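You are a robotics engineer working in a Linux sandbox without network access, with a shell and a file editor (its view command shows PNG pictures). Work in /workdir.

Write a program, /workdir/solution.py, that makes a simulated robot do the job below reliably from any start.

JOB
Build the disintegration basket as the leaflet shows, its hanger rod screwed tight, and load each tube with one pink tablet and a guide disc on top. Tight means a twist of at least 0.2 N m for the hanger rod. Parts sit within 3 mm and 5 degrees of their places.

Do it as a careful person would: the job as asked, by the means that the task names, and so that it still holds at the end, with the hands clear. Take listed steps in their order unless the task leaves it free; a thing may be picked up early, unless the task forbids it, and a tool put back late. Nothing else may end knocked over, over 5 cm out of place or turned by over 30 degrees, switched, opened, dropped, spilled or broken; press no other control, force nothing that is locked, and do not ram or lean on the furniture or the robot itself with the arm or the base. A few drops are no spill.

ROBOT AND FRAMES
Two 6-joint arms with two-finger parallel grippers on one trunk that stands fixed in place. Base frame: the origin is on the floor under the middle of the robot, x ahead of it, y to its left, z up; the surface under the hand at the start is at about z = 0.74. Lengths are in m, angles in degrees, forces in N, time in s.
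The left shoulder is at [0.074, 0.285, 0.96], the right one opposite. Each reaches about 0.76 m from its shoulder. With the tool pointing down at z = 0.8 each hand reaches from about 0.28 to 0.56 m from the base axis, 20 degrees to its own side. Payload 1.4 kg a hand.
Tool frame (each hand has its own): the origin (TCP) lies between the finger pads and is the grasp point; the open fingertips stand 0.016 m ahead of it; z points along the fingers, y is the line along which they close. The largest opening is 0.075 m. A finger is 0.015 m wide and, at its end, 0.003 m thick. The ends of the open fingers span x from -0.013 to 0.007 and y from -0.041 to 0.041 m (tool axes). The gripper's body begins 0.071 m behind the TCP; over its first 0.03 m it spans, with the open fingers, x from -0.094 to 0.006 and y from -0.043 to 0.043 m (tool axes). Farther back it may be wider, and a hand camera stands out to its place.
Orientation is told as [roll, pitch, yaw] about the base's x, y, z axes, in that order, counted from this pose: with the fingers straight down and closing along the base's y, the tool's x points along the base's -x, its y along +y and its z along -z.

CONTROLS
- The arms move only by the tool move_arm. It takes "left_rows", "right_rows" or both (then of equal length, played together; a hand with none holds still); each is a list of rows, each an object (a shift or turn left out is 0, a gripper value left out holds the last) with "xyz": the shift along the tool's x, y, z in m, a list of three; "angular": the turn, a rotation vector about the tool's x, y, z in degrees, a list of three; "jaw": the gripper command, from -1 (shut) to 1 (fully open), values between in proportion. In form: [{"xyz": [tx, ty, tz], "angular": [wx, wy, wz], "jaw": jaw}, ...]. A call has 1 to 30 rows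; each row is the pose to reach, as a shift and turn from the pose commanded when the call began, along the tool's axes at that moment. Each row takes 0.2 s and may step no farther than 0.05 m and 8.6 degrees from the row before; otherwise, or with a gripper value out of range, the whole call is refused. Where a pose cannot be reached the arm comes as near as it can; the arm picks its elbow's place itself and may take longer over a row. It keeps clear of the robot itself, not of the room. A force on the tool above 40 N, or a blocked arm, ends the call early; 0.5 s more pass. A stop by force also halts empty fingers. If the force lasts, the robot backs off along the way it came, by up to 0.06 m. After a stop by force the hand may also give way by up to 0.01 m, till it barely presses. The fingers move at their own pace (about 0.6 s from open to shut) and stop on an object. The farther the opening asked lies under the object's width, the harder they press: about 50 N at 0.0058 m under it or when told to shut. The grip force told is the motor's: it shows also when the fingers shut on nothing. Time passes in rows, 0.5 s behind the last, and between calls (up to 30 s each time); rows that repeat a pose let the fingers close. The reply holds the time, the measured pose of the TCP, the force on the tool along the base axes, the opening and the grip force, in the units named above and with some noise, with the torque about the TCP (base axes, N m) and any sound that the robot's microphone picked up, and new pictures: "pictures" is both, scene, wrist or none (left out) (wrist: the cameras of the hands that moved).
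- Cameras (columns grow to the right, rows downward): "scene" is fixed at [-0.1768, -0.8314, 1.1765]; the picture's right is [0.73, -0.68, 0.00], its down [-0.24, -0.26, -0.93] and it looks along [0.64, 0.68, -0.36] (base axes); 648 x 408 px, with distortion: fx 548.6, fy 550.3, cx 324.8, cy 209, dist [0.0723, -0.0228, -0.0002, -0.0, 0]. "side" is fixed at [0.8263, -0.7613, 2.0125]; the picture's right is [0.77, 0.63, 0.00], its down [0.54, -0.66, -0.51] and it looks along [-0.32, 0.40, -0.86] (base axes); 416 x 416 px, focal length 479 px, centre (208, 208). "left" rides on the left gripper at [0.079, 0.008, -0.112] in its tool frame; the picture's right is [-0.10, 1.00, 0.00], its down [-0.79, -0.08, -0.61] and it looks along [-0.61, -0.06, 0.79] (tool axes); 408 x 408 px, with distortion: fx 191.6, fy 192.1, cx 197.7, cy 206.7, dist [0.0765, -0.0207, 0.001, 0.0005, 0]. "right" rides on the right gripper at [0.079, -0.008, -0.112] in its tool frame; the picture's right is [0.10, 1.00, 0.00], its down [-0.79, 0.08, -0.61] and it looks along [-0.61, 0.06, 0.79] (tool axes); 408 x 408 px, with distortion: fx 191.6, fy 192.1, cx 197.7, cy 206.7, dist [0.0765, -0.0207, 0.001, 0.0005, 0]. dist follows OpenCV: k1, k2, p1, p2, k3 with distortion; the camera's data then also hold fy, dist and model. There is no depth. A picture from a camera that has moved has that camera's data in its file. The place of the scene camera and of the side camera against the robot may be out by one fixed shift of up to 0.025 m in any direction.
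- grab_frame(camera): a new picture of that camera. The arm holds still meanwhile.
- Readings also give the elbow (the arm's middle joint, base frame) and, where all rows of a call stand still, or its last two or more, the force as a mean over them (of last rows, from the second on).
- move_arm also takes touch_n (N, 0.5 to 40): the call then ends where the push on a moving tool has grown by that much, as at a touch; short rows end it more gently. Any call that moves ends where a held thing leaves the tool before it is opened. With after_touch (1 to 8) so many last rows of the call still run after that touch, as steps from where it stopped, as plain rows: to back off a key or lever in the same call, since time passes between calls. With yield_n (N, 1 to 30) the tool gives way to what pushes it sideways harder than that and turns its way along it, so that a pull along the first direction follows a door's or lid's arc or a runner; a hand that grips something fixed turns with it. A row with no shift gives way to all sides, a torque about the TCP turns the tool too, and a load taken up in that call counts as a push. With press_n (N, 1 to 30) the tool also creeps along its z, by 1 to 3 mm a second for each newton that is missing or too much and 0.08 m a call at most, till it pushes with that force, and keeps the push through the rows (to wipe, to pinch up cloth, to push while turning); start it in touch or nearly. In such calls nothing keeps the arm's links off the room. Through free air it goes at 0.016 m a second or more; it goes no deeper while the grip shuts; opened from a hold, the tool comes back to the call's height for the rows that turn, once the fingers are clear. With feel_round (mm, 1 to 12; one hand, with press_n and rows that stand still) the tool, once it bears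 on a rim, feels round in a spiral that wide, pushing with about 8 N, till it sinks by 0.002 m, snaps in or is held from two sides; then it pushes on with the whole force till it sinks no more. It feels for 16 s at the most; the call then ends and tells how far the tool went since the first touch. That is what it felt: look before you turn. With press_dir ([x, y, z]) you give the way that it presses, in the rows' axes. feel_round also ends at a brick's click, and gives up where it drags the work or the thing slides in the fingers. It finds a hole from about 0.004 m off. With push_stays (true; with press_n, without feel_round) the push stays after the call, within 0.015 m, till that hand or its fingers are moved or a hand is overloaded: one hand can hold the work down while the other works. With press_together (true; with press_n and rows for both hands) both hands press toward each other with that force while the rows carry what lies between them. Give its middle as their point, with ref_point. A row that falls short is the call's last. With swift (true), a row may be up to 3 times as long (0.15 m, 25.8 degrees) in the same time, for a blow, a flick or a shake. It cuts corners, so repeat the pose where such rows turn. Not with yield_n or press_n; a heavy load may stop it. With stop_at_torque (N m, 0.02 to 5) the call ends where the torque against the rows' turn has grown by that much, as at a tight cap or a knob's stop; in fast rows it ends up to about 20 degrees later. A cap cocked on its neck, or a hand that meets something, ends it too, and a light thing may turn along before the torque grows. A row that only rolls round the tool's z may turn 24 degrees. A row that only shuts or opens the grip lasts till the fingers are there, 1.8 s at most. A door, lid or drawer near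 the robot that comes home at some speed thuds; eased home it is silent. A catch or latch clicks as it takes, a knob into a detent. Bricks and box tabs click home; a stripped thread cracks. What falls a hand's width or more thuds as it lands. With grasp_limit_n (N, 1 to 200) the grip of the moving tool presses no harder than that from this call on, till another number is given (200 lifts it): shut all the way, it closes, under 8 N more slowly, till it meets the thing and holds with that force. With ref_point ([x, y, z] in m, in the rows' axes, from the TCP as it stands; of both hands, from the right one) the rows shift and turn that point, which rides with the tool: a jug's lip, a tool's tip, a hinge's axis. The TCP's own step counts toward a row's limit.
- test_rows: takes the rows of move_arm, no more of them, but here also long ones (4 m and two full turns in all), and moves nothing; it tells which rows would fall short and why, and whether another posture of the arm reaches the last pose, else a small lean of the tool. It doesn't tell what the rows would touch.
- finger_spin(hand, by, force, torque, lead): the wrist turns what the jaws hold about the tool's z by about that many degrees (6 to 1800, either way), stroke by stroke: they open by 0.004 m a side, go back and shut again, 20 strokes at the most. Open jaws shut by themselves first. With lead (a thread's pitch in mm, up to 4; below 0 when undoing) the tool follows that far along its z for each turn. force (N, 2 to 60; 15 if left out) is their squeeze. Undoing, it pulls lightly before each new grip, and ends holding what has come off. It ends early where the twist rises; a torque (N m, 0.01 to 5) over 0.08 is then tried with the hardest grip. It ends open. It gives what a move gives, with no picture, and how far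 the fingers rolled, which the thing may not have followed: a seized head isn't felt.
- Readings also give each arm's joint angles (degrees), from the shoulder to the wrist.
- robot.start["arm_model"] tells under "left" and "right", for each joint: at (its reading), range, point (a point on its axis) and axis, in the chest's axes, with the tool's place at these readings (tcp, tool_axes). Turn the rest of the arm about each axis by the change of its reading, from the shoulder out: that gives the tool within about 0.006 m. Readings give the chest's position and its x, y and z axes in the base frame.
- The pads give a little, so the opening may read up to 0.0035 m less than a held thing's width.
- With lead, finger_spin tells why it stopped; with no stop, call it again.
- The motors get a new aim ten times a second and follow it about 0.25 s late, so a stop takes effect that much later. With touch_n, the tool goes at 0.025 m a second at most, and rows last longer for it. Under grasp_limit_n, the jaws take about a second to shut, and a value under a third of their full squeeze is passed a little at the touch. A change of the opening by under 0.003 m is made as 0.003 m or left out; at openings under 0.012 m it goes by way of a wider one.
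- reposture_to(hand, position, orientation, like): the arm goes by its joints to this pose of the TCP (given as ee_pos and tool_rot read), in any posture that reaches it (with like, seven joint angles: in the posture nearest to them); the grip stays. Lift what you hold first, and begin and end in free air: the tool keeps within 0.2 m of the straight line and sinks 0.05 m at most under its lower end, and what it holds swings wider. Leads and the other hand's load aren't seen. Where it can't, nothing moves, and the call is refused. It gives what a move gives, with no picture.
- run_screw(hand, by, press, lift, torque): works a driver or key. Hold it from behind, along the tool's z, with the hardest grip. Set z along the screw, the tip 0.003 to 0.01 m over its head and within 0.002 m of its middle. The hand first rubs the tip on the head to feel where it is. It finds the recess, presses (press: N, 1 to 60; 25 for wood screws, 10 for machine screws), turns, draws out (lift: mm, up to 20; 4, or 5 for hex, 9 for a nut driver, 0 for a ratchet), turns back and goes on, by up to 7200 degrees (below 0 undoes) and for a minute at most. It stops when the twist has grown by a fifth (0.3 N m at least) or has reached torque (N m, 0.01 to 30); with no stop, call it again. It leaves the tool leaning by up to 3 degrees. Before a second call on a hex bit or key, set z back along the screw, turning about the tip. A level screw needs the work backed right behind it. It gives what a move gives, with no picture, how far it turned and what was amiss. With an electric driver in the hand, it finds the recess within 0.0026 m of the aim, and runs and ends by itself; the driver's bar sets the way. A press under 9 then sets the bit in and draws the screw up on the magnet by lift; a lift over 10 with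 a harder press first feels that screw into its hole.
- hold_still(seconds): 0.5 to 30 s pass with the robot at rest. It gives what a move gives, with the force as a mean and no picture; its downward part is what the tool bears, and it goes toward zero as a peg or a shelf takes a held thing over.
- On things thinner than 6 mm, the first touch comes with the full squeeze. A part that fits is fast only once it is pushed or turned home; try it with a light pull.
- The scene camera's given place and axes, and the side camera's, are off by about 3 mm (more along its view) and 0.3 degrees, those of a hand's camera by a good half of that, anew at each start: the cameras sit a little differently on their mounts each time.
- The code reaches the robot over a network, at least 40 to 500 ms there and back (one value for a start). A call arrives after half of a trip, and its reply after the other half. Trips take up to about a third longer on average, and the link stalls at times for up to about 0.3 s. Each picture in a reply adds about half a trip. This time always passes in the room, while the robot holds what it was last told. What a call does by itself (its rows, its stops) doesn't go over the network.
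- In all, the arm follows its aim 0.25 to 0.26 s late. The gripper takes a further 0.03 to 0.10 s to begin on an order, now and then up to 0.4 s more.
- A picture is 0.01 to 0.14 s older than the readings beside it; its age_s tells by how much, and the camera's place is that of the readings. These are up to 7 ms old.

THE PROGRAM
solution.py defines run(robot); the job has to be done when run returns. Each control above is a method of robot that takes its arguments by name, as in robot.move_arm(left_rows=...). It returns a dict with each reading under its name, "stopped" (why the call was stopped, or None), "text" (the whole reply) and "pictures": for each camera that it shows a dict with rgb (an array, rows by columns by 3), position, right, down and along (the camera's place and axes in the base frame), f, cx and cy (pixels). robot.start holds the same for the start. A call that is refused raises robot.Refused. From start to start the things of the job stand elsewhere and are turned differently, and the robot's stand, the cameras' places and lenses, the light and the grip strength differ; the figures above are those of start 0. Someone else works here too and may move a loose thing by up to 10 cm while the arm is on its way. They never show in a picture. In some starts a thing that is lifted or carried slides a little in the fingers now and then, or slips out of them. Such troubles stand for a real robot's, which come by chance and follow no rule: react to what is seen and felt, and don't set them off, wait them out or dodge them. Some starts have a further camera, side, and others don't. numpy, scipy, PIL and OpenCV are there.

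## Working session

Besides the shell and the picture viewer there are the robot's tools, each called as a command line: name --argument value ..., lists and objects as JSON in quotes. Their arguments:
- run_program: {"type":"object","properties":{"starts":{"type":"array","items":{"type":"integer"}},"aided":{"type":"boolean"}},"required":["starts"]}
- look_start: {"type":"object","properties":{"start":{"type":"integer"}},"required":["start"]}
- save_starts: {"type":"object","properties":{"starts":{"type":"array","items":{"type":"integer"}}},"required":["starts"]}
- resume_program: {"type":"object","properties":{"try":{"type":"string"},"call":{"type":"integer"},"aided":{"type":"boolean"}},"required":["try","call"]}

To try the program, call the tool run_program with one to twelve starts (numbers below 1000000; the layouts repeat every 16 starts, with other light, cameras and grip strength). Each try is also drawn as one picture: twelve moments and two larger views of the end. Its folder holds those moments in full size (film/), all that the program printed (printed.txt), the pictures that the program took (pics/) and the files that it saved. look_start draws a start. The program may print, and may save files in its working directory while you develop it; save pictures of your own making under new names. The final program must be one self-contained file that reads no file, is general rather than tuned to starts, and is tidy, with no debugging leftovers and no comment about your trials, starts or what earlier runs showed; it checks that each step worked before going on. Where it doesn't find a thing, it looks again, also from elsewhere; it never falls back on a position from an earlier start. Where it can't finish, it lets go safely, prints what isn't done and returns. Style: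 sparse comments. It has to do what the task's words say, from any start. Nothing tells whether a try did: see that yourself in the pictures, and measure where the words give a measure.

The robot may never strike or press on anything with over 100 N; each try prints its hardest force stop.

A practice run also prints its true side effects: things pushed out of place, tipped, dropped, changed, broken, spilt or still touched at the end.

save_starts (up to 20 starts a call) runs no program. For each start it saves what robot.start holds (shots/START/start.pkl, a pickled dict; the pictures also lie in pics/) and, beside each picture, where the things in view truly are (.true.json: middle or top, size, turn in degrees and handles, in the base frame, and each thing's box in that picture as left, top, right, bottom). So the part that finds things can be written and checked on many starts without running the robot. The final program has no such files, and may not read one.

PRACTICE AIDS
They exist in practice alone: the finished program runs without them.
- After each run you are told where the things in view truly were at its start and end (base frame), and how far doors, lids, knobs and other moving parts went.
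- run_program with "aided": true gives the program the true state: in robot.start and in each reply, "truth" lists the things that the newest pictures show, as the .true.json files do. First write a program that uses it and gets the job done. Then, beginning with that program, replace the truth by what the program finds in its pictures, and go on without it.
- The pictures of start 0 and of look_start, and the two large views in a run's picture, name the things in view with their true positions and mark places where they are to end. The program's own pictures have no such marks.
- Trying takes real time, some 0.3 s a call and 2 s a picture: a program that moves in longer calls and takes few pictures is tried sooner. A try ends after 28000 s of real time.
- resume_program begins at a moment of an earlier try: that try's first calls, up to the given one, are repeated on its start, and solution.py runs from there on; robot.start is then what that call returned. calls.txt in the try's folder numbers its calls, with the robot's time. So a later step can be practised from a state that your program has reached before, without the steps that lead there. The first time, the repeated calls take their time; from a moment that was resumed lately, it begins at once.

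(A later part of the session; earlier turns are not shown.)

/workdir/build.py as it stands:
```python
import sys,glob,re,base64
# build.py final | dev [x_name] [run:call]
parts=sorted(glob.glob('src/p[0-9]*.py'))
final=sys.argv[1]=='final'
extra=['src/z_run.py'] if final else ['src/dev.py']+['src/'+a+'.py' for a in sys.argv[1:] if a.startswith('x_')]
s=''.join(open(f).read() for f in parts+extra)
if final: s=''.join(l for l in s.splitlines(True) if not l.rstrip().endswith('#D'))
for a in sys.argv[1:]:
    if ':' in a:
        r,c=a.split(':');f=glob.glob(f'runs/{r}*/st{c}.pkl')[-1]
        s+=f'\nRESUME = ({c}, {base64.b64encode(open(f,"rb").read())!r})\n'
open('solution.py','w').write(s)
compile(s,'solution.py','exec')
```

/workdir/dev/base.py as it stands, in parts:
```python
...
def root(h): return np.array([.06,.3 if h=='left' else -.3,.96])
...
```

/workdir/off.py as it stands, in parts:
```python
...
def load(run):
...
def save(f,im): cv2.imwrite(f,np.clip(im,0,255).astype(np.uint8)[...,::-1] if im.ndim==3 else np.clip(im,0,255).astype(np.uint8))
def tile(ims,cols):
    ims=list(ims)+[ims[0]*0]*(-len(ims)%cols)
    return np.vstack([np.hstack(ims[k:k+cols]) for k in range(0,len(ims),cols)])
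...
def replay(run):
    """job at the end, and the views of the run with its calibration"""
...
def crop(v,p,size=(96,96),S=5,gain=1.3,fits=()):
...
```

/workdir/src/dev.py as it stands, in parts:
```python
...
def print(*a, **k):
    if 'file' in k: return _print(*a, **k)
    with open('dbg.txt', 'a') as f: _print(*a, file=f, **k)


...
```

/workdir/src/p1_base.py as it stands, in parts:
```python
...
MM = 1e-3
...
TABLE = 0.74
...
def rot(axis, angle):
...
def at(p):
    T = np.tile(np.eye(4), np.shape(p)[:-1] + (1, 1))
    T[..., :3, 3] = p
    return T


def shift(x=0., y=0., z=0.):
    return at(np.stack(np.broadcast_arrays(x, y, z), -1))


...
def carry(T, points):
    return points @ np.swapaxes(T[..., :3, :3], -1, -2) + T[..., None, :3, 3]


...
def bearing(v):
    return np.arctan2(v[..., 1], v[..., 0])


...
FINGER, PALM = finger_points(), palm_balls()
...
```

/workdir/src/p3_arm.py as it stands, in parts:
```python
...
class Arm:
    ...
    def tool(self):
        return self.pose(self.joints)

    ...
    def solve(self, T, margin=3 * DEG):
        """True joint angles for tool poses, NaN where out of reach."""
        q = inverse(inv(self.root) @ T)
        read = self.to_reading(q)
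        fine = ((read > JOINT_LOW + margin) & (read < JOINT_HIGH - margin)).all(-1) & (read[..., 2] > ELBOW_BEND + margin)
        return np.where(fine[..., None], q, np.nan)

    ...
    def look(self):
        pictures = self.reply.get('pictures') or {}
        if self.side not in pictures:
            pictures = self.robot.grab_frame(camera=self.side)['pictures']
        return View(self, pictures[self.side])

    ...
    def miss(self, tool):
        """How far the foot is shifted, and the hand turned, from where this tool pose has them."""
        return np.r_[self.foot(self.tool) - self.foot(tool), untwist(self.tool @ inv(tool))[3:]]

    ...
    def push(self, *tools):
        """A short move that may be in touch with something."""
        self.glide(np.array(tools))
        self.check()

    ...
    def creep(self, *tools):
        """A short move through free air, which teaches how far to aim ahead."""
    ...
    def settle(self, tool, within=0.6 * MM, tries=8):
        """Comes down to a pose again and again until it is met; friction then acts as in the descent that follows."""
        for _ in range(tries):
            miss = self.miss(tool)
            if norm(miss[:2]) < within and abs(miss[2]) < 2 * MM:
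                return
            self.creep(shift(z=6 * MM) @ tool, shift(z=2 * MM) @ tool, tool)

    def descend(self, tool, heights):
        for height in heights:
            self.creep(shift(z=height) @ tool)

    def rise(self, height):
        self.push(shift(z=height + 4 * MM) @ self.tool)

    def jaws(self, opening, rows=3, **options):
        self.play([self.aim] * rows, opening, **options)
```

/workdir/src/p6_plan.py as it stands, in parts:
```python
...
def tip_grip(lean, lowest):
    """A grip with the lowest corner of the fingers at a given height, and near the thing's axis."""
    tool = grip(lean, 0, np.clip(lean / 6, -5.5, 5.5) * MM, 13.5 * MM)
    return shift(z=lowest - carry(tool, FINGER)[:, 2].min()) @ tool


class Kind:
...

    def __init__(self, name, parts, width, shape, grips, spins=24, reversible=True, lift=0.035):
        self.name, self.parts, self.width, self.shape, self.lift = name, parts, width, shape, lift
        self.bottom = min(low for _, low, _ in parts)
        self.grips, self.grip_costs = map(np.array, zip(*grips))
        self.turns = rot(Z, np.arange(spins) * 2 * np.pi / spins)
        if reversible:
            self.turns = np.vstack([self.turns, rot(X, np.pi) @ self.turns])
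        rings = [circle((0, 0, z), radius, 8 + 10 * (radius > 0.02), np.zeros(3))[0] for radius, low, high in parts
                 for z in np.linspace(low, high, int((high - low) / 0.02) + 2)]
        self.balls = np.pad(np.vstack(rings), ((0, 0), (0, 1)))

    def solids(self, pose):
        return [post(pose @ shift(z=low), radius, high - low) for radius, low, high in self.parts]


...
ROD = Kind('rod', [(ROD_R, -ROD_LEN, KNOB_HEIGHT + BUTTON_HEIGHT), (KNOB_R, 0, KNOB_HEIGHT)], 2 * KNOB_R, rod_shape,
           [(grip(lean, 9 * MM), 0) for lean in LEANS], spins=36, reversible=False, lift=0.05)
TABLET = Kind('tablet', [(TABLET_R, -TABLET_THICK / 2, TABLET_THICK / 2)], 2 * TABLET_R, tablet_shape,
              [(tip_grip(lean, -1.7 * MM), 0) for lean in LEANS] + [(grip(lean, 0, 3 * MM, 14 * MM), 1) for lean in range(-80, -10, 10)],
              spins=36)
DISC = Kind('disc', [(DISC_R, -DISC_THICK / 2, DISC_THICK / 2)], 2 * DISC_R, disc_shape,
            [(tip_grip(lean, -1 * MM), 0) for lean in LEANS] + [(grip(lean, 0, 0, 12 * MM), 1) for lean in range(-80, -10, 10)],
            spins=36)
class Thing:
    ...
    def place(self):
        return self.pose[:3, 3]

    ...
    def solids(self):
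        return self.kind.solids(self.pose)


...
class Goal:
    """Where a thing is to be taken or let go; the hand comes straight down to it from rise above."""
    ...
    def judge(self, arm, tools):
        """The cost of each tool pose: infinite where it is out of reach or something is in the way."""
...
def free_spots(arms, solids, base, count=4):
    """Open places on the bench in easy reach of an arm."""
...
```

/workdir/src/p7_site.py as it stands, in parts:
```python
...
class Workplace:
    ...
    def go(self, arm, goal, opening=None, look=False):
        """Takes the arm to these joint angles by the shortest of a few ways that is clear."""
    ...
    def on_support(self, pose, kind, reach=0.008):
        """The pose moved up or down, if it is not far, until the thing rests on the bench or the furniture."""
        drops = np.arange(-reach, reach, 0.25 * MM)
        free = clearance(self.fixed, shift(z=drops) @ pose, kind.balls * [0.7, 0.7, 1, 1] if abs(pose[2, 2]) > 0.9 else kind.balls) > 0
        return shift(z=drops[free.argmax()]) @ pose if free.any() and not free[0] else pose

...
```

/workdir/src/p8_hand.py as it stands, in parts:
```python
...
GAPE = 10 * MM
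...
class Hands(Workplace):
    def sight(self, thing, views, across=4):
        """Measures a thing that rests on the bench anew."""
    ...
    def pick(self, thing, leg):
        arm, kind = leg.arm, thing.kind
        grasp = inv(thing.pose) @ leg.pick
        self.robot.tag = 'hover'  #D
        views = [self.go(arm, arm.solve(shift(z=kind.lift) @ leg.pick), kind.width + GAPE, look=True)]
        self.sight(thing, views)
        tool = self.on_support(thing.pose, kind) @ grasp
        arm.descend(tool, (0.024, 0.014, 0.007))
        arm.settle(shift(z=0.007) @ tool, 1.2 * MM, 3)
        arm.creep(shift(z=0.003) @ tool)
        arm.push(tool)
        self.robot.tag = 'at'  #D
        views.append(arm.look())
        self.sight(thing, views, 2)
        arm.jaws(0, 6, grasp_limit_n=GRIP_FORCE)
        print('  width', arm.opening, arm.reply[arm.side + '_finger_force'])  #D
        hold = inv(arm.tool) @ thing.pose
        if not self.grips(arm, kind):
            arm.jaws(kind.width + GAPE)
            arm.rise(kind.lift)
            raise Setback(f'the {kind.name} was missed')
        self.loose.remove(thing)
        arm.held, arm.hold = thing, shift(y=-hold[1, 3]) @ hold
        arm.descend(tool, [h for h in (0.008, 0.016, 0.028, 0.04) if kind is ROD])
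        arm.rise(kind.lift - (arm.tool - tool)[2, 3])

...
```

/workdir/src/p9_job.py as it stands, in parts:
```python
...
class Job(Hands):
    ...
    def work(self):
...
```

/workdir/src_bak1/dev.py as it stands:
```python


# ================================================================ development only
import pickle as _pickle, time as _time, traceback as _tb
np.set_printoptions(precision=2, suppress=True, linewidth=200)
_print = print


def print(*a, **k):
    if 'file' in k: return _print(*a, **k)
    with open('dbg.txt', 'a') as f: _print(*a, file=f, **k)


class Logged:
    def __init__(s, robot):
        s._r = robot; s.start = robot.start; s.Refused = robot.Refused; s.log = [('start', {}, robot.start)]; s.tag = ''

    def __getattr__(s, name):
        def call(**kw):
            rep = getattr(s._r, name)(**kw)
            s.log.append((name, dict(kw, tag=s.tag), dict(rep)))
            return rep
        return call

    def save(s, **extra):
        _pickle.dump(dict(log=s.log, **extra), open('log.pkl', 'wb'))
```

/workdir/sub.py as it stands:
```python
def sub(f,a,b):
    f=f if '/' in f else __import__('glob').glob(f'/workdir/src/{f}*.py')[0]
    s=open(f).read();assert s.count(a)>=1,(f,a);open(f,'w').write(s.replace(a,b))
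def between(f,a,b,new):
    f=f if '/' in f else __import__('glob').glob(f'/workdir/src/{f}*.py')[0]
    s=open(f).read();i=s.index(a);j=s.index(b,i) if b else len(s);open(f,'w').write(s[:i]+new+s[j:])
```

resume_program --try "019_start33" --call 406 --aided true

```text
start 33: the program ran to its end; ended at 968 s after 43 calls; force stops 0; side effects: none; picture: runs/022_start33/film.png
truly, at the start (base frame, m): basket tube middle [0.637, 0.297, 0.779], turned 123.0 degrees; pink test tablet middle [0.325, 0.004, 0.743], turned 130.0 degrees; guide disc middle [0.389, -0.171, 0.759], turned -77.0 degrees; basket tube middle [0.428, 0.116, 0.779], turned 140.0 degrees; pink test tablet middle [0.528, -0.242, 0.743], turned 159.0 degrees; guide disc middle [0.399, -0.216, 0.759], turned -77.0 degrees; basket tube middle [0.596, -0.061, 0.779], turned 158.0 degrees; pink test tablet middle [0.503, -0.126, 0.743], turned 41.0 degrees; guide disc middle [0.41, -0.261, 0.759], turned -77.0 degrees; basket tube middle [0.52, 0.389, 0.779], turned 62.0 degrees; pink test tablet middle [0.373, -0.252, 0.749], turned -6.0 degrees; guide disc middle [0.42, -0.306, 0.759], turned -77.0 degrees; basket tube middle [0.276, 0.033, 0.779], turned -45.0 degrees; pink test tablet middle [0.266, -0.331, 0.743], turned -142.0 degrees; guide disc middle [0.43, -0.351, 0.759], turned -77.0 degrees; basket tube middle [0.5, 0.103, 0.779], turned -65.0 degrees
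truly, at the end (base frame, m): basket tube middle [0.423, -0.025, 0.799], turned 62.0 degrees; pink test tablet middle [0.329, -0.001, 0.743], turned 135.0 degrees; guide disc middle [0.389, -0.171, 0.759], turned -77.0 degrees; basket tube middle [0.477, 0.005, 0.799], turned 128.0 degrees; pink test tablet middle [0.528, -0.242, 0.743], turned 159.0 degrees; guide disc middle [0.399, -0.216, 0.759], turned -77.0 degrees; basket tube middle [0.423, 0.006, 0.799], turned 167.0 degrees; pink test tablet middle [0.503, -0.126, 0.743], turned 41.0 degrees; guide disc middle [0.41, -0.261, 0.759], turned -77.0 degrees; basket tube middle [0.451, 0.021, 0.799], turned 20.0 degrees; pink test tablet middle [0.423, 0.004, 0.763], turned 42.0 degrees; guide disc middle [0.42, -0.306, 0.759], turned -77.0 degrees; basket tube middle [0.477, -0.027, 0.799], turned -26.0 degrees; pink test tablet middle [0.266, -0.331, 0.743], turned -142.0 degrees; guide disc middle [0.43, -0.351, 0.759], turned -77.0 degrees; basket tube middle [0.45, -0.041, 0.799], turned -66.0 degrees
Traceback (most recent call last):
  File "solution.py", line 1654, in run
    main(job)
    ~~~~^^^^^
  File "solution.py", line 1666, in main
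    job.work()
    ~~~~~~~~^^
  File "solution.py", line 1589, in work
    self.fit_next(kind)
    ~~~~~~~~~~~~~^^^^^^
  File "solution.py", line 1465, in fit_next
    self.pick(thing, leg)
    ~~~~~~~~~^^^^^^^^^^^^
  File "solution.py", line 1334, in pick
    raise Setback(f'the {kind.name} was missed')
<run_path>.Setback: the tablet was missed
```

```bash
cd /workdir && cat runs/022*/printed.txt; grep -v "glide\|DUMP" runs/022*/dbg.txt | cut -c1-130 | head -150
```

```text
Traceback (most recent call last):
  File "solution.py", line 1654, in run
    main(job)
    ~~~~^^^^^
  File "solution.py", line 1666, in main
    job.work()
    ~~~~~~~~^^
  File "solution.py", line 1589, in work
    self.fit_next(kind)
    ~~~~~~~~~~~~~^^^^^^
  File "solution.py", line 1465, in fit_next
    self.pick(thing, leg)
    ~~~~~~~~~^^^^^^^^^^^^
  File "solution.py", line 1334, in pick
    raise Setback(f'the {kind.name} was missed')
<run_path>.Setback: the tablet was missed
TABLET 1 [ 364.39 -252.13  749.1 ] ('right', np.float64(4.8), True, np.float64(29.95276950556431), np.float64(29.99999999999999)) 
  go right 3 -0.002 [ 362. -253.  800.] [  9.  10. 143.  -3.  -1.  -1.]
  sight tablet 0.79 22 [-1.22 -0.1  -0.22]
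  sight tablet 0.7 39 [ 0.81 -0.03 -0.51]
  width 0.0109 24.1
  go right 3 -0.0003 [414.   1. 886.] [ 38.  30.  90.  32. -11. -19.]
  load 0.5 3 [-0.42  0.05 -0.24] [-0.    0.06  0.  ]
  lid 0.81 158 [-0.29 -0.58 -0.67] [-0.01  0.11 -2.2 ]
  load 0.5 3 [-0.13  0.01 -0.07] [ 0.   -0.01  0.  ]
  lid 0.74 112 [-0.44 -0.85 -0.66] [ 0.04  0.3  -2.02]
  load 0.5 3 [ 0.01 -0.04  0.01] [-0.  0. -0.]
  lid 0.76 110 [-0.38 -0.84 -0.77] [ 0.11  0.2  -1.88]
  lid 0.83 154 [-0.44 -0.68 -0.43] [ 0.01  0.14 -2.12]
TABLET 2 [317.15   4.69 743.07] ('left', np.float64(4.9), True, np.float64(30.08934634089057), np.float64(29.99999999999999)) call
  go right 3 -0.0001 [ 227. -400. 1000.] [-30.  -6. 106.  80.   0.   0.]
  go left 2 -0.0 [316.   7. 794.] [-50.  22. 125.   2.   1.   0.]
  sight tablet 0.86 24 [-0.11  0.03 -0.37]
  sight tablet 0.88 49 [ 0.64 -0.62 -0.95]
  width 0.0 42.2
```

```bash
cd /workdir && cat runs/022*/dbg.txt | cut -c1-170 | tail -22; cat > t28.py <<'E'
import sys
exec(open('off.py').read())
# t28 run from to [size S cols]: crops round the finger tips
job,V,d=replay(sys.argv[1]);a,b=int(sys.argv[2]),int(sys.argv[3])
n=int(sys.argv[4]) if len(sys.argv)>4 else 100
S=int(sys.argv[5]) if len(sys.argv)>5 else 3
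ims=[crop(v,(v.tool@shift(0.012,0,0.016))[:3,3],(n,n),S) for v in V if a<=v.i<=b]
save('v/a.png',tile(ims,min(len(ims),1280//(n*S))))
E
python t28.py 022 0 999
```

```text
  load 0.5 3 [-0.13  0.01 -0.07] [ 0.   -0.01  0.  ]
  lid 0.74 112 [-0.44 -0.85 -0.66] [ 0.04  0.3  -2.02]
   glide [ 0.92 -0.22 -0.01  0.36 -0.02 -0.17] lead [-2.91  0.74 -1.26  0.37  0.6   3.22] 0.3 [1.0, 1.1, 1.4] 
   glide [ 0.18 -0.43 -0.51  0.31  0.1  -0.12] lead [-3.61  0.9  -1.26  0.37  0.6   3.22] 0.3 [1.8, 0.8, 0.0] 
  load 0.5 3 [ 0.01 -0.04  0.01] [-0.  0. -0.]
  lid 0.76 110 [-0.38 -0.84 -0.77] [ 0.11  0.2  -1.88]
   glide [-0.48 -0.12 -6.29 -0.25  0.34  0.03] lead [-3.31  1.08 -0.53  0.06  0.49  3.34] 0.27 [0.2, 0.5, -2.7] 
  lid 0.83 154 [-0.44 -0.68 -0.43] [ 0.01  0.14 -2.12]
DUMP 437
TABLET 2 [317.15   4.69 743.07] ('left', np.float64(4.9), True, np.float64(30.08934634089057), np.float64(29.99999999999999)) call 437
  go right 3 -0.0001 [ 227. -400. 1000.] [-30.  -6. 106.  80.   0.   0.]
  go left 2 -0.0 [316.   7. 794.] [-50.  22. 125.   2.   1.   0.]
  sight tablet 0.86 24 [-0.11  0.03 -0.37]
   glide [-0.22 -0.28  0.06 -0.17  0.02  0.14] lead [-1.7   0.78 -4.35  0.   -0.   -0.  ] 0.0 [1.1, 0.5, 0.4] 
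   glide [-0.18 -0.14 -0.99 -0.15  0.02  0.24] lead [-1.54  0.99 -4.4   0.   -0.   -0.  ] 0.0 [0.3, 0.1, 2.6] 
   glide [-0.19 -0.18 -0.5  -0.08  0.1   0.14] lead [-1.4   1.09 -3.66  0.   -0.   -0.  ] 0.01 [0.8, 0.1, 0.9] 
   glide [-0.11 -0.18 -0.72 -0.07  0.1   0.16] lead [-1.26  1.23 -3.28  0.   -0.   -0.  ] 0.09 [0.6, 0.6, -0.1] 
   glide [ 0.5  -0.68  0.34 -0.14  0.03  0.27] lead [-1.18  1.36 -2.75  0.   -0.   -0.  ] 0.07 [-0.7, 0.2, 0.9] 
  sight tablet 0.88 49 [ 0.64 -0.62 -0.95]
  width 0.0 42.2
   glide [-2.49  2.76 -5.14  0.55  0.37  0.03] lead [-1.18  1.36 -2.75  0.   -0.   -0.  ] 0.13 [0.0, 0.4, -0.6] 
DUMP 449
```

View /workdir/v/a.png

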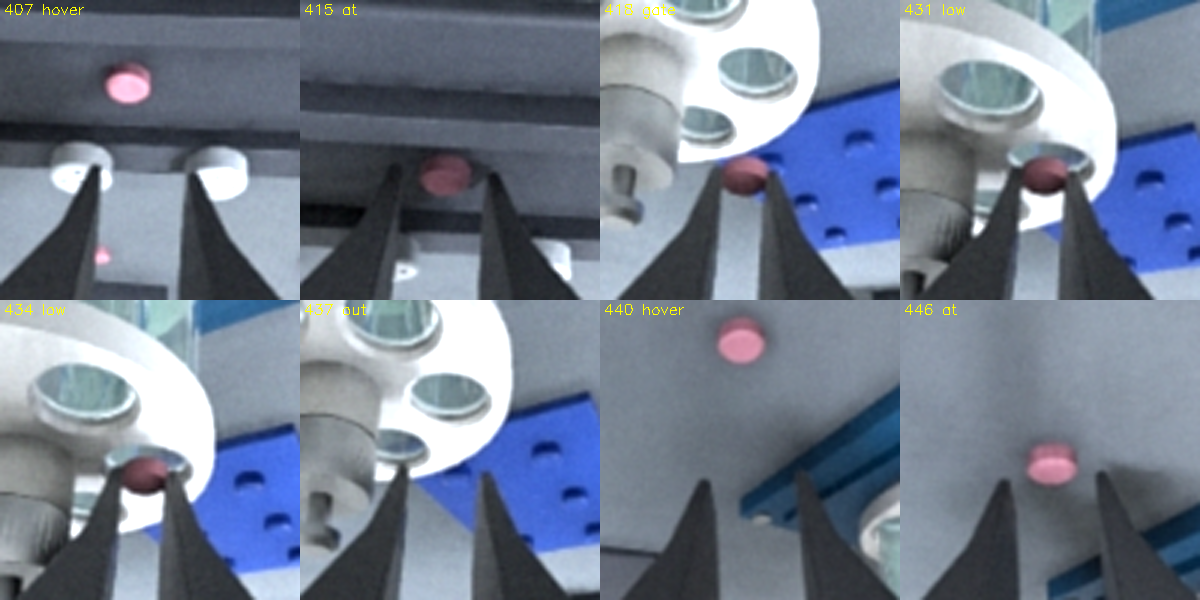

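```bash
cd /workdir && cat > e.py <<'E'
exec(open('sub.py').read())
between('p8','''        tool = self.on_support(thing.pose, kind) @ grasp
''','''        arm.jaws(0, 6''','''        arm.descend(self.on_support(thing.pose, kind) @ grasp, (0.024, 0.014, 0.007))
        self.robot.tag = 'at'  #D
        self.sight(thing, views + [arm.look()], 2)
        tool = thing.pose @ grasp
        arm.settle(shift(z=0.007) @ tool, MM, 3)
        arm.creep(shift(z=0.003) @ tool)
        arm.push(tool, shift(z=-kind.touch) @ tool)
        print('  tips', (carry(arm.tool, FINGER)[:, 2].min() - thing.place[2] - kind.bottom) * 1e3, arm.miss(tool)[:3] * 1e3)  #D
        arm.look()  #D
''')
sub('p6','reversible=True, lift=0.035):','reversible=True, lift=0.035, touch=0.):')
sub('p6','self.name, self.parts, self.width, self.shape, self.lift = name, parts, width, shape, lift','self.name, self.parts, self.width, self.shape, self.lift, self.touch = name, parts, width, shape, lift, touch')
sub('p6','''for lean in range(-80, -10, 10)],
              spins=36)
DISC''','''for lean in range(-80, -10, 10)],
              spins=36, touch=6 * MM)
DISC''')
E
python e.py; cat > src/x_2.py <<'E'


def main(job):
    spots = free_spots(job.arms, job.solids(), job.base, 6)
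    for arm in job.arms:
        for lean in (0, 15, 30, 45, 60):
            tools = np.array([at(s) @ rot(Z, bearing(s - arm.root[:3, 3])) @ tip_grip(lean, 0) for s in spots])
            c = Goal(TABLET, at([0, 0, 0]), job.solids(), .035, GAPE).judge(arm, shift(z=.002) @ tools)
            if c.min() == np.inf: continue
            tool = tools[c.argmin()]
            job.go(arm, arm.solve(shift(z=.03) @ tool), .022)
            arm.descend(tool, (.015, .008, .005))
            zs = []
            for h in (2, 0, -2, -4, -6, -9):
                arm.push(shift(z=h * MM) @ tool); zs.append((carry(arm.tool, FINGER)[:, 2].min() - TABLE) * 1e3)
            print('TOUCH', arm.side, lean, tool[:2, 3], np.array(zs))
            arm.rise(.04)
    job.empty[ROD] = []
    job.tight = True
    job.work()
E
python build.py dev x_2 019:406
```

```text
(no output)
```

resume_program --try "019_start33" --call 406 --aided true

```text
start 33: the program ran to its end; ended at 1722 s after 477 calls; force stops 0; side effects: db disc1 is still touched; db plate is still touched; picture: runs/023_start33/film.png
truly, at the start (base frame, m): basket tube middle [0.637, 0.297, 0.779], turned 123.0 degrees; pink test tablet middle [0.325, 0.004, 0.743], turned 130.0 degrees; guide disc middle [0.389, -0.171, 0.759], turned -77.0 degrees; basket tube middle [0.428, 0.116, 0.779], turned 140.0 degrees; pink test tablet middle [0.528, -0.242, 0.743], turned 159.0 degrees; guide disc middle [0.399, -0.216, 0.759], turned -77.0 degrees; basket tube middle [0.596, -0.061, 0.779], turned 158.0 degrees; pink test tablet middle [0.503, -0.126, 0.743], turned 41.0 degrees; guide disc middle [0.41, -0.261, 0.759], turned -77.0 degrees; basket tube middle [0.52, 0.389, 0.779], turned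 62.0 degrees; pink test tablet middle [0.373, -0.252, 0.749], turned -6.0 degrees; guide disc middle [0.42, -0.306, 0.759], turned -77.0 degrees; basket tube middle [0.276, 0.033, 0.779], turned -45.0 degrees; pink test tablet middle [0.266, -0.331, 0.743], turned -142.0 degrees; guide disc middle [0.43, -0.351, 0.759], turned -77.0 degrees; basket tube middle [0.5, 0.103, 0.779], turned -65.0 degrees
truly, at the end (base frame, m): basket tube middle [0.423, -0.025, 0.799], turned 62.0 degrees; pink test tablet middle [0.423, -0.024, 0.763], turned 118.0 degrees; guide disc middle [0.424, 0.006, 0.838], turned -50.0 degrees; basket tube middle [0.477, 0.005, 0.799], turned 129.0 degrees; guide disc middle [0.452, 0.02, 0.845], turned 10.0 degrees; basket tube middle [0.423, 0.006, 0.799], turned 167.0 degrees; pink test tablet middle [0.451, 0.021, 0.763], turned 108.0 degrees; guide disc middle [0.478, 0.005, 0.771], turned -53.0 degrees; basket tube middle [0.45, 0.021, 0.799], turned 20.0 degrees; pink test tablet middle [0.423, 0.005, 0.763], turned 42.0 degrees; guide disc middle [0.42, -0.306, 0.759], turned -77.0 degrees; basket tube middle [0.477, -0.027, 0.799], turned -26.0 degrees; pink test tablet middle [0.45, -0.041, 0.763], turned -153.0 degrees; guide disc middle [0.423, -0.025, 0.839], turned -39.0 degrees; basket tube middle [0.45, -0.041, 0.799], turned -66.0 degrees; pink test tablet middle [0.477, -0.026, 0.763], turned -26.0 degrees
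Traceback (most recent call last):
  File "solution.py", line 1655, in run
    main(job)
    ~~~~^^^^^
  File "solution.py", line 1681, in main
    job.work()
    ~~~~~~~~^^
  File "solution.py", line 1590, in work
    self.fit_next(kind)
    ~~~~~~~~~~~~~^^^^^^
  File "solution.py", line 1469, in fit_next
    {TUBE: self.seat_tube, LID: self.seat_lid, ROD: self.seat_rod, TABLET: self.drop_tablet, DISC: self.drop_disc}[kind](leg)
    ~~~~~~~~~~~~~~~~~~~~~~~~~~~~~~~~~~~~~~~~~~~~~~~~~~~~~~~~~~~~~~~~~~~~~~~~~~~~~~~~~~~~~~~~~~~~~~~~~~~~~~~~~~~~~~~~~~~~^^^^^
  File "solution.py", line 1573, in drop_disc
    self.enter(arm, tool, entry, 3.5 * MM)
    ~~~~~~~~~~^^^^^^^^^^^^^^^^^^^^^^^^^^^^
  File "solution.py", line 1401, in enter
    raise Setback(f'the {arm.held.kind.name} does not go in')
<run_path>.Setback: the disc does not go in
```

```bash
cd /workdir && grep -v "glide\|DUMP\|  go " runs/023*/dbg.txt | sed 's/np.float64//g' | cut -c1-110 | head -150
```

```text
TOUCH left 0 [0.32 0.15] [ 1.15 -0.15 -2.56 -2.76 -2.96 -3.06]
TOUCH left 15 [0.32 0.16] [ 1.56  0.13 -2.08 -3.11 -3.31 -3.58]
TOUCH left 30 [0.37 0.44] [ 1.79 -0.14 -1.75 -1.95 -2.36 -2.66]
TOUCH left 45 [0.36 0.44] [ 1.24  0.52 -1.99 -2.91 -3.31 -3.81]
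TOUCH right 0 [ 0.47 -0.19] [ 3.38  0.96 -0.67 -0.78 -0.88 -1.08]
TOUCH right 15 [ 0.47 -0.19] [ 2.24 -0.28 -0.58 -0.68 -0.88 -1.08]
TOUCH right 30 [ 0.47 -0.19] [ 2.16  0.64 -0.77 -1.07 -1.17 -1.47]
TOUCH right 45 [0.32 0.15] [ 1.65 -0.57 -0.16 -0.16 -0.36 -0.56]
TABLET 1 [ 364.39 -252.13  749.1 ] ('right', (4.8), True, (29.95276950556431), (29.99999999999999)) call 498
  sight tablet 0.82 23 [-0.56 -0.37 -0.33]
  sight tablet 0.8 45 [ 0.39  0.21 -0.52]
  tips -0.06434228293805949 [ 0.71  0.3  -1.37]
  width 0.0109 22.3
  load 0.67 6 [-0.33  0.1  -0.21] [0.   0.17 0.01]
  lid 0.83 164 [-0.47 -0.58 -0.79] [ 0.06  0.1  -2.18]
  load 0.62 5 [-0.13 -0.01 -0.07] [-0.    0.02 -0.  ]
  lid 0.73 111 [-0.38 -0.89 -0.92] [ 0.05  0.33 -2.  ]
  lid 0.83 156 [-0.21 -0.62 -0.39] [ 0.06  0.13 -2.14]
TABLET 2 [317.15   4.69 743.07] ('left', (4.9), True, (30.08934634089057), (29.99999999999999)) call 519
  sight tablet 0.96 27 [-0.08 -0.07 -0.39]
  sight tablet 0.89 50 [ 0.17 -0.64 -0.61]
  tips -2.857567757866944 [-0.03 -0.1  -4.15]
  width 0.0112 23.3
  load 0.57 4 [ 0.35 -0.01  0.21] [ 0.01  0.65 -0.01]
  lid 0.84 162 [-0.05 -0.04 -0.55] [ 0.09  0.07 -2.  ]
  load 0.71 5 [ 0.13 -0.    0.02] [ 0.01  2.02 -0.01]
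  lid 0.84 125 [-0.09 -0.02 -1.03] [ 0.1   0.12 -2.03]
  lid 0.8 150 [-0.31 -0.49 -0.28] [ 0.03  0.07 -2.12]
TABLET 5 [ 519.31 -242.03  743.25] ('right', (4.9), True, (19.913946605266144), (19.999999999999993)) call 542
  sight tablet 0.89 25 [-1.36 -0.92 -0.25]
  sight tablet 0.88 49 [ 0.3   0.11 -0.25]
  tips -0.7721070814837886 [-0.48  0.41 -2.08]
  width 0.0112 26.3
  load 0.57 4 [-1.28  0.03 -0.77] [-0.    0.59  0.  ]
  lid 0.72 150 [-0.04 -0.3  -0.81] [-0.24  0.1  -2.3 ]
  load 0.0 0 [0. 0. 0.] [ 0. -0. -0.]
  lid 0.74 137 [-0.02 -0.15 -0.81] [-0.17  0.11 -2.23]
  lid 0.74 152 [ 0.02 -0.02 -0.34] [-0.2  -0.02 -2.46]
TABLET 0 [ 496.27 -126.54  743.14] ('right', (5.0), True, (14.917668719596993), (14.999999999999995)) call 572
  sight tablet 0.71 20 [-2.11 -0.76 -0.2 ]
  sight tablet 0.79 44 [ 0.35  0.07 -0.18]
  tips -0.7601064857638588 [ 0.86  0.37 -2.05]
  width 0.0109 21.4
  load 1.0 8 [-0.4   0.   -0.14] [-0.    1.56  0.  ]
  lid 0.7 146 [ 0.11 -0.59 -0.87] [-0.07 -0.01 -2.4 ]
  load 0.0 0 [0. 0. 0.] [ 0. -0. -0.]
  lid 0.66 123 [-0.05 -0.62 -1.08] [-0.05  0.   -2.02]
  load 0.0 0 [-0. -0.  0.] [0. 0. 0.]
  lid 0.67 124 [-0.13 -0.35 -0.8 ] [ 0.   -0.01 -2.02]
  lid 0.73 153 [ 0.11 -0.44 -0.58] [ 0.01 -0.01 -2.42]
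TABLET 3 [ 257.73 -331.25  743.04] ('right', (5.2), True, (0.07432849591180621), (0.0)) call 609
  sight tablet 0.89 16 [ 0.34 -0.7  -0.11]
  sight tablet 0.91 42 [-0.26  0.52 -0.25]
  tips 1.0622507655839692 [ 0.15  0.11 -0.2 ]
  width 0.0112 26.3
  load 0.86 6 [1.1  0.18 0.75] [-0.02  0.96 -0.  ]
  lid 0.67 135 [ 0.37  0.25 -1.83] [-0.07 -0.18 -1.01]
  load 0.5 3 [ 0.28 -0.01  0.22] [ 0.    0.31 -0.  ]
  lid 0.71 135 [ 0.51  0.06 -0.78] [-0.09 -0.28 -1.86]
  lid 0.65 135 [ 0.34  0.14 -1.3 ] [-0.15 -0.25 -1.17]
TABLET 4 [ 334.06 -318.58  749.12] ('right', (6.5), True, (19.869402607978625), (19.999999999999993)) call 636
  sight tablet 0.93 26 [-0.32 -0.18 -0.14]
  sight tablet 0.88 49 [ 0.02  0.06 -0.17]
  tips -0.29293126922158835 [-0.15 -0.19 -1.59]
  width 0.0112 26.1
  load 0.5 4 [-0.48 -0.1  -0.25] [ 0.    0.16 -0.02]
  lid 0.73 151 [ 0.19 -0.06 -0.29] [-0.1  -0.12 -2.08]
  load 0.0 0 [0. 0. 0.] [ 0. -0.  0.]
  lid 0.79 147 [ 0.22  0.14 -0.94] [-0.24 -0.01 -2.25]
  lid 0.72 148 [ 0.15 -0.1  -0.13] [-0.18 -0.08 -2.16]
DISC 5 [ 401.16 -261.23  758.95] ('right', (4.0), True, (20.014388588674063), (19.999999999999993)) call 658
  sight disc 1.0 28 [-1.56 -0.58 -0.11]
  sight disc 0.79 44 [ 0.46 -0.06 -0.55]
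  tips 3.346115622783609 [-0.81 -0.05 -0.41]
  width 0.0195 21.9
  load 0.58 7 [ 0.93 -0.15  0.21] [ 0.05  4.16 -0.03]
  lid 0.74 154 [-0.38 -0.23 -0.91] [-0.25  0.03 -2.37]
  load 0.17 2 [-0.79  0.06 -0.39] [-0.03 -0.95  0.02]
  lid 0.69 133 [ 0.06 -0.84 -0.55] [-0.18  0.09 -2.22]
  load 0.08 1 [-0.08 -0.07 -0.11] [ 0.    0.93 -0.01]
  lid 0.66 127 [-0.23  0.04 -0.81] [-0.12  0.16 -2.06]
  load 0.17 2 [ 0.3  -0.03  0.16] [ 0.02  0.33 -0.01]
  lid 0.69 134 [-0.16 -0.42 -0.48] [-0.18  0.16 -2.27]
  enter [0. 0. 0.] [-0.3   0.53 -2.97]
  lid 0.7 143 [-0.02 -0.48 -0.55] [-0.17  0.1  -2.35]
DISC 2 [ 421.29 -351.3   758.99] ('right', (4.0), True, (30.08768375689069), (29.99999999999999)) call 695
  sight disc 1.0 28 [-1.39  0.19 -0.15]
  sight disc 1.0 56 [ 1.42 -0.36 -1.43]
  tips 3.26919236715303 [-0.2   0.27 -0.49]
  width 0.0195 22.3
  load 0.64 9 [ 0.05 -0.08  0.01] [-0.    0.15 -0.01]
  lid 0.87 155 [-0.46 -0.77 -0.79] [ 0.01  0.17 -1.9 ]
  load 0.57 8 [ 0.99 -0.17  0.14] [ 0.04  3.39 -0.05]
  lid 0.72 94 [-0.41 -0.46 -0.89] [ 0.23  0.28 -1.41]
  load 0.71 10 [ 0.73  0.09 -0.16] [0.   3.6  0.01]
  lid 0.78 111 [-0.3  -0.78 -0.81] [ 0.1   0.08 -1.74]
  load 0.85 11 [ 0.29  0.1  -0.06] [-0.01  1.24  0.03]
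  lid 0.81 120 [-0.27 -0.99 -0.78] [ 0.1   0.16 -1.66]
  enter [0. 0. 0.] [ 0.59  1.3  -4.83]
  lid 0.79 132 [-0.21 -0.6  -0.57] [ 0.11  0.1  -1.56]
DISC 1 [ 381.32 -171.34  758.91] ('left', (4.1), True, (30.044003742999116), (29.99999999999999)) call 731
  sight disc 1.0 28 [-0.57  1.27 -0.09]
  sight disc 0.95 53 [ 0.66 -0.96 -1.13]
  tips 4.353237765440689 [-0.36  0.14  0.61]
  width 0.0195 21.7
  load 0.64 9 [-0.17 -0.05  0.01] [ 0.05 -0.81 -0.03]
  lid 0.79 139 [-0.19  0.03 -0.43] [-0.01  0.22 -2.1 ]
  load 0.79 11 [-0.05  0.05  0.06] [ 0.1  -0.56 -0.05]
  lid 0.68 88 [-0.66 -0.15 -0.68] [ 0.12 -0.01 -1.95]
  enter [0. 0. 0.] [ 1.02  0.71 -2.87]
  lid 0.75 107 [-0.43 -0.18  0.09] [ 0.   -0.03 -2.01]
DISC 0 [ 390.95 -216.24  758.88] ('right', (4.5), True, (20.004462927485534), (19.999999999999993)) call 757
  sight disc 0.96 27 [-1.4  -0.53 -0.12]
  sight disc 0.96 54 [ 0.42  0.   -0.51]
  tips 2.093168480687159 [-0.81  0.06 -1.66]
  width 0.0195 22.4
  load 0.46 6 [-0.15 -0.01 -0.06] [ 0.01 -0.3  -0.  ]
  lid 0.59 119 [ 0.13  0.06 -1.11] [ 0.03  0.03 -0.76]
  load 0.38 5 [-0.85  0.06 -0.61] [-0.08  1.27  0.03]
  lid 0.58 112 [ 0.1  -0.44 -0.89] [ 0.13  0.06 -1.  ]
  enter [0. 0. 0.] [ 0.32  1.8  -1.09]
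  enter [-0.  0.  0.] [-0.16  0.46 -1.56]
  enter [ 0.09 -1.    0.  ] [ 0.88  0.11 -1.65]
  enter [0.7  0.92 0.  ] [ 0.5   0.92 -1.49]
  enter [-1.29 -0.23  0.  ] [ 0.52  0.79 -0.97]
  enter [ 1.23 -0.78  0.  ] [-0.12  0.48 -1.37]
  enter [-0.42  1.56  0.  ] [ 1.06 -0.09 -1.39]
  enter [-0.82 -1.57  0.  ] [ 0.09  1.24 -0.85]
  enter [1.81 0.66 0.  ] [ 0.74  1.25 -1.81]
  enter [-1.92  0.79  0.  ] [ 1.95  1.26 -1.3 ]
  enter [ 0.95 -2.02  0.  ] [ 0.92  0.51 -1.17]
  enter [0.71 2.28 0.  ] [ 1.73  2.26 -0.05]
  enter [-2.2  -1.27  0.  ] [ 1.46  0.98 -1.05]
  enter [ 2.63 -0.58  0.  ] [-0.43  0.79 -1.6 ]
  enter [-1.64  2.33  0.  ] [1.37 1.89 0.57]
  enter [-0.38 -2.98  0.  ] [ 1.74  1.08 -1.07]
```

```bash
cd /workdir && python t28.py 023 658 790 80 3 && python - <<'E'
exec(open('off.py').read())
d=_pickle.load(open(glob.glob(f'/workdir/runs/023*/log.pkl')[-1],'rb'))
last=None
for i,(n,kw,rep) in enumerate(d['log']):
    s=[(t['centre'],t.get('tilt'),t.get('foot_top_z')) for t in rep.get('truth',[]) if 'disc' in t['name'] and t['centre'][2]>.765]
    if s and s!=last and i+d['first']<790: print(i+d['first'],s);last=s
E
```

```text
670 [([0.406, -0.261, 0.792], 1, [0.787, 0.797])]
671 [([0.479, 0.006, 0.872], 0, [0.868, 0.877])]
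672 [([0.478, 0.004, 0.853], 3, [0.847, 0.858])]
673 [([0.479, 0.004, 0.852], 4, [0.847, 0.858])]
674 [([0.479, 0.004, 0.852], 4, [0.846, 0.857])]
675 [([0.48, 0.004, 0.85], 4, [0.845, 0.856])]
676 [([0.479, 0.005, 0.849], 4, [0.843, 0.854])]
678 [([0.479, 0.005, 0.853], 4, [0.848, 0.859])]
679 [([0.478, 0.005, 0.851], 4, [0.845, 0.856])]
680 [([0.478, 0.004, 0.849], 3, [0.843, 0.854])]
681 [([0.478, 0.003, 0.847], 3, [0.842, 0.853])]
682 [([0.478, 0.003, 0.849], 3, [0.843, 0.854])]
683 [([0.48, 0.004, 0.852], 4, [0.846, 0.857])]
684 [([0.479, 0.003, 0.847], 3, [0.841, 0.852])]
685 [([0.479, 0.003, 0.849], 3, [0.843, 0.854])]
687 [([0.479, 0.003, 0.845], 3, [0.839, 0.85])]
688 [([0.478, 0.004, 0.847], 3, [0.842, 0.853])]
689 [([0.479, 0.005, 0.849], 4, [0.844, 0.855])]
691 [([0.478, 0.005, 0.849], 4, [0.844, 0.855])]
692 [([0.478, 0.005, 0.844], 4, [0.838, 0.849])]
693 [([0.478, 0.005, 0.771], 0, [0.766, 0.776])]
706 [([0.478, 0.005, 0.771], 0, [0.766, 0.776]), ([0.427, -0.349, 0.793], 0, [0.788, 0.798])]
707 [([0.478, 0.005, 0.771], 0, [0.766, 0.776]), ([0.423, -0.022, 0.872], 1, [0.867, 0.877])]
708 [([0.478, 0.005, 0.771], 0, [0.766, 0.776]), ([0.423, -0.026, 0.86], 0, [0.856, 0.865])]
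709 [([0.478, 0.005, 0.771], 0, [0.766, 0.776]), ([0.422, -0.027, 0.853], 0, [0.848, 0.858])]
710 [([0.478, 0.005, 0.771], 0, [0.766, 0.776]), ([0.422, -0.027, 0.849], 0, [0.844, 0.854])]
711 [([0.478, 0.005, 0.771], 0, [0.766, 0.776]), ([0.423, -0.025, 0.851], 0, [0.847, 0.856])]
712 [([0.478, 0.005, 0.771], 0, [0.766, 0.776]), ([0.423, -0.024, 0.851], 0, [0.846, 0.856])]
713 [([0.478, 0.005, 0.771], 0, [0.766, 0.776]), ([0.421, -0.026, 0.847], 0, [0.842, 0.852])]
714 [([0.478, 0.005, 0.771], 0, [0.766, 0.776]), ([0.421, -0.026, 0.848], 0, [0.844, 0.853])]
715 [([0.478, 0.005, 0.771], 0, [0.766, 0.776]), ([0.423, -0.025, 0.851], 0, [0.846, 0.856])]
716 [([0.478, 0.005, 0.771], 0, [0.766, 0.776]), ([0.424, -0.025, 0.851], 0, [0.846, 0.855])]
717 [([0.478, 0.005, 0.771], 0, [0.766, 0.776]), ([0.422, -0.026, 0.848], 0, [0.843, 0.853])]
718 [([0.478, 0.005, 0.771], 0, [0.766, 0.776]), ([0.422, -0.027, 0.849], 0, [0.844, 0.854])]
719 [([0.478, 0.005, 0.771], 0, [0.766, 0.776]), ([0.422, -0.027, 0.849], 0, [0.845, 0.854])]
720 [([0.478, 0.005, 0.771], 0, [0.766, 0.776]), ([0.424, -0.026, 0.851], 3, [0.845, 0.856])]
721 [([0.478, 0.005, 0.771], 0, [0.766, 0.776]), ([0.423, -0.025, 0.851], 3, [0.845, 0.856])]
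724 [([0.478, 0.005, 0.771], 0, [0.766, 0.776]), ([0.423, -0.026, 0.85], 7, [0.844, 0.857])]
725 [([0.478, 0.005, 0.771], 0, [0.766, 0.776]), ([0.423, -0.025, 0.851], 7, [0.844, 0.857])]
727 [([0.478, 0.005, 0.771], 0, [0.766, 0.776]), ([0.425, -0.024, 0.847], 8, [0.84, 0.853])]
728 [([0.478, 0.005, 0.771], 0, [0.766, 0.776]), ([0.424, -0.024, 0.844], 9, [0.837, 0.851])]
729 [([0.478, 0.005, 0.771], 0, [0.766, 0.776]), ([0.423, -0.025, 0.84], 30, [0.83, 0.851])]
730 [([0.478, 0.005, 0.771], 0, [0.766, 0.776]), ([0.423, -0.025, 0.84], 31, [0.83, 0.851])]
744 [([0.389, -0.171, 0.787], 1, [0.782, 0.791]), ([0.478, 0.005, 0.771], 0, [0.766, 0.776]), ([0.423, -0.025, 0.84], 31, [0.83, 0.851])]
745 [([0.428, 0.005, 0.872], 0, [0.867, 0.877]), ([0.478, 0.005, 0.771], 0, [0.766, 0.776]), ([0.423, -0.025, 0.84], 31, [0.83, 0.851])]
747 [([0.424, 0.006, 0.86], 1, [0.855, 0.865]), ([0.478, 0.005, 0.771], 0, [0.766, 0.776]), ([0.423, -0.025, 0.84], 31, [0.83, 0.851])]
748 [([0.423, 0.006, 0.852], 1, [0.847, 0.857]), ([0.478, 0.005, 0.771], 0, [0.766, 0.776]), ([0.423, -0.025, 0.84], 31, [0.83, 0.851])]
749 [([0.424, 0.005, 0.85], 1, [0.845, 0.855]), ([0.478, 0.005, 0.771], 0, [0.766, 0.776]), ([0.423, -0.025, 0.84], 31, [0.83, 0.851])]
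750 [([0.426, 0.005, 0.85], 1, [0.845, 0.855]), ([0.478, 0.005, 0.771], 0, [0.766, 0.776]), ([0.423, -0.025, 0.84], 31, [0.83, 0.851])]
751 [([0.425, 0.006, 0.849], 1, [0.844, 0.854]), ([0.478, 0.005, 0.771], 0, [0.766, 0.776]), ([0.423, -0.025, 0.84], 31, [0.83, 0.851])]
752 [([0.425, 0.006, 0.849], 1, [0.843, 0.854]), ([0.478, 0.005, 0.771], 0, [0.766, 0.776]), ([0.423, -0.025, 0.84], 31, [0.83, 0.851])]
753 [([0.426, 0.006, 0.846], 1, [0.841, 0.851]), ([0.478, 0.005, 0.771], 0, [0.766, 0.776]), ([0.423, -0.025, 0.84], 31, [0.83, 0.851])]
754 [([0.426, 0.006, 0.844], 2, [0.839, 0.85]), ([0.478, 0.005, 0.771], 0, [0.766, 0.776]), ([0.423, -0.025, 0.84], 31, [0.83, 0.851])]
755 [([0.424, 0.006, 0.84], 23, [0.83, 0.85]), ([0.478, 0.005, 0.771], 0, [0.766, 0.776]), ([0.423, -0.025, 0.84], 31, [0.83, 0.851])]
770 [([0.424, 0.006, 0.84], 23, [0.83, 0.85]), ([0.397, -0.217, 0.794], 0, [0.789, 0.798]), ([0.478, 0.005, 0.771], 0, [0.766, 0.776]), ([0.423, -0.025, 0.84], 31, [0.83, 0.851])]
771 [([0.424, 0.006, 0.84], 23, [0.83, 0.85]), ([0.451, 0.02, 0.863], 1, [0.858, 0.868]), ([0.478, 0.005, 0.771], 0, [0.766, 0.776]), ([0.423, -0.025, 0.84], 31, [0.83, 0.851])]
772 [([0.424, 0.006, 0.84], 23, [0.83, 0.85]), ([0.451, 0.022, 0.859], 1, [0.854, 0.864]), ([0.478, 0.005, 0.771], 0, [0.766, 0.776]), ([0.423, -0.025, 0.84], 31, [0.83, 0.851])]
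773 [([0.424, 0.006, 0.84], 23, [0.83, 0.85]), ([0.451, 0.022, 0.854], 1, [0.849, 0.859]), ([0.478, 0.005, 0.771], 0, [0.766, 0.776]), ([0.423, -0.025, 0.84], 31, [0.83, 0.851])]
774 [([0.424, 0.006, 0.84], 23, [0.83, 0.85]), ([0.45, 0.021, 0.849], 1, [0.844, 0.854]), ([0.478, 0.005, 0.771], 0, [0.766, 0.776]), ([0.423, -0.025, 0.84], 31, [0.83, 0.851])]
776 [([0.424, 0.006, 0.84], 22, [0.83, 0.85]), ([0.451, 0.022, 0.844], 2, [0.839, 0.85]), ([0.478, 0.005, 0.771], 0, [0.766, 0.776]), ([0.423, -0.025, 0.84], 32, [0.83, 0.85])]
778 [([0.424, 0.006, 0.84], 22, [0.83, 0.85]), ([0.451, 0.022, 0.852], 2, [0.847, 0.857]), ([0.478, 0.005, 0.771], 0, [0.766, 0.776]), ([0.423, -0.025, 0.84], 32, [0.83, 0.85])]
779 [([0.424, 0.006, 0.84], 22, [0.83, 0.85]), ([0.451, 0.022, 0.854], 2, [0.849, 0.859]), ([0.478, 0.005, 0.771], 0, [0.766, 0.776]), ([0.423, -0.025, 0.84], 32, [0.83, 0.85])]
780 [([0.424, 0.006, 0.84], 22, [0.83, 0.85]), ([0.45, 0.021, 0.85], 1, [0.845, 0.855]), ([0.478, 0.005, 0.771], 0, [0.766, 0.776]), ([0.423, -0.025, 0.84], 32, [0.83, 0.85])]
781 [([0.424, 0.006, 0.84], 22, [0.83, 0.85]), ([0.451, 0.02, 0.848], 1, [0.843, 0.853]), ([0.478, 0.005, 0.771], 0, [0.766, 0.776]), ([0.423, -0.025, 0.84], 32, [0.83, 0.85])]
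782 [([0.424, 0.006, 0.84], 22, [0.83, 0.85]), ([0.452, 0.02, 0.85], 1, [0.845, 0.855]), ([0.478, 0.005, 0.771], 0, [0.766, 0.776]), ([0.423, -0.025, 0.84], 32, [0.83, 0.85])]
783 [([0.424, 0.006, 0.84], 22, [0.83, 0.85]), ([0.451, 0.021, 0.847], 1, [0.842, 0.852]), ([0.478, 0.005, 0.771], 0, [0.766, 0.776]), ([0.423, -0.025, 0.84], 32, [0.83, 0.85])]
784 [([0.424, 0.006, 0.84], 22, [0.83, 0.85]), ([0.45, 0.02, 0.844], 1, [0.839, 0.849]), ([0.478, 0.005, 0.771], 0, [0.766, 0.776]), ([0.423, -0.025, 0.84], 32, [0.83, 0.85])]
785 [([0.424, 0.007, 0.84], 22, [0.83, 0.85]), ([0.45, 0.022, 0.844], 1, [0.839, 0.849]), ([0.478, 0.005, 0.771], 0, [0.766, 0.775]), ([0.423, -0.025, 0.84], 32, [0.83, 0.85])]
786 [([0.424, 0.006, 0.84], 22, [0.83, 0.85]), ([0.449, 0.021, 0.847], 1, [0.842, 0.852]), ([0.478, 0.005, 0.771], 0, [0.766, 0.776]), ([0.423, -0.025, 0.84], 31, [0.83, 0.849])]
787 [([0.424, 0.006, 0.84], 22, [0.83, 0.85]), ([0.451, 0.022, 0.851], 1, [0.846, 0.856]), ([0.478, 0.005, 0.771], 0, [0.766, 0.776]), ([0.423, -0.025, 0.84], 31, [0.83, 0.849])]
788 [([0.424, 0.006, 0.84], 22, [0.83, 0.85]), ([0.45, 0.022, 0.849], 1, [0.844, 0.854]), ([0.478, 0.005, 0.771], 0, [0.766, 0.776]), ([0.423, -0.025, 0.84], 31, [0.83, 0.849])]
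789 [([0.424, 0.006, 0.84], 22, [0.83, 0.85]), ([0.451, 0.02, 0.849], 1, [0.844, 0.854]), ([0.478, 0.005, 0.771], 0, [0.766, 0.776]), ([0.423, -0.025, 0.84], 31, [0.83, 0.849])]
```

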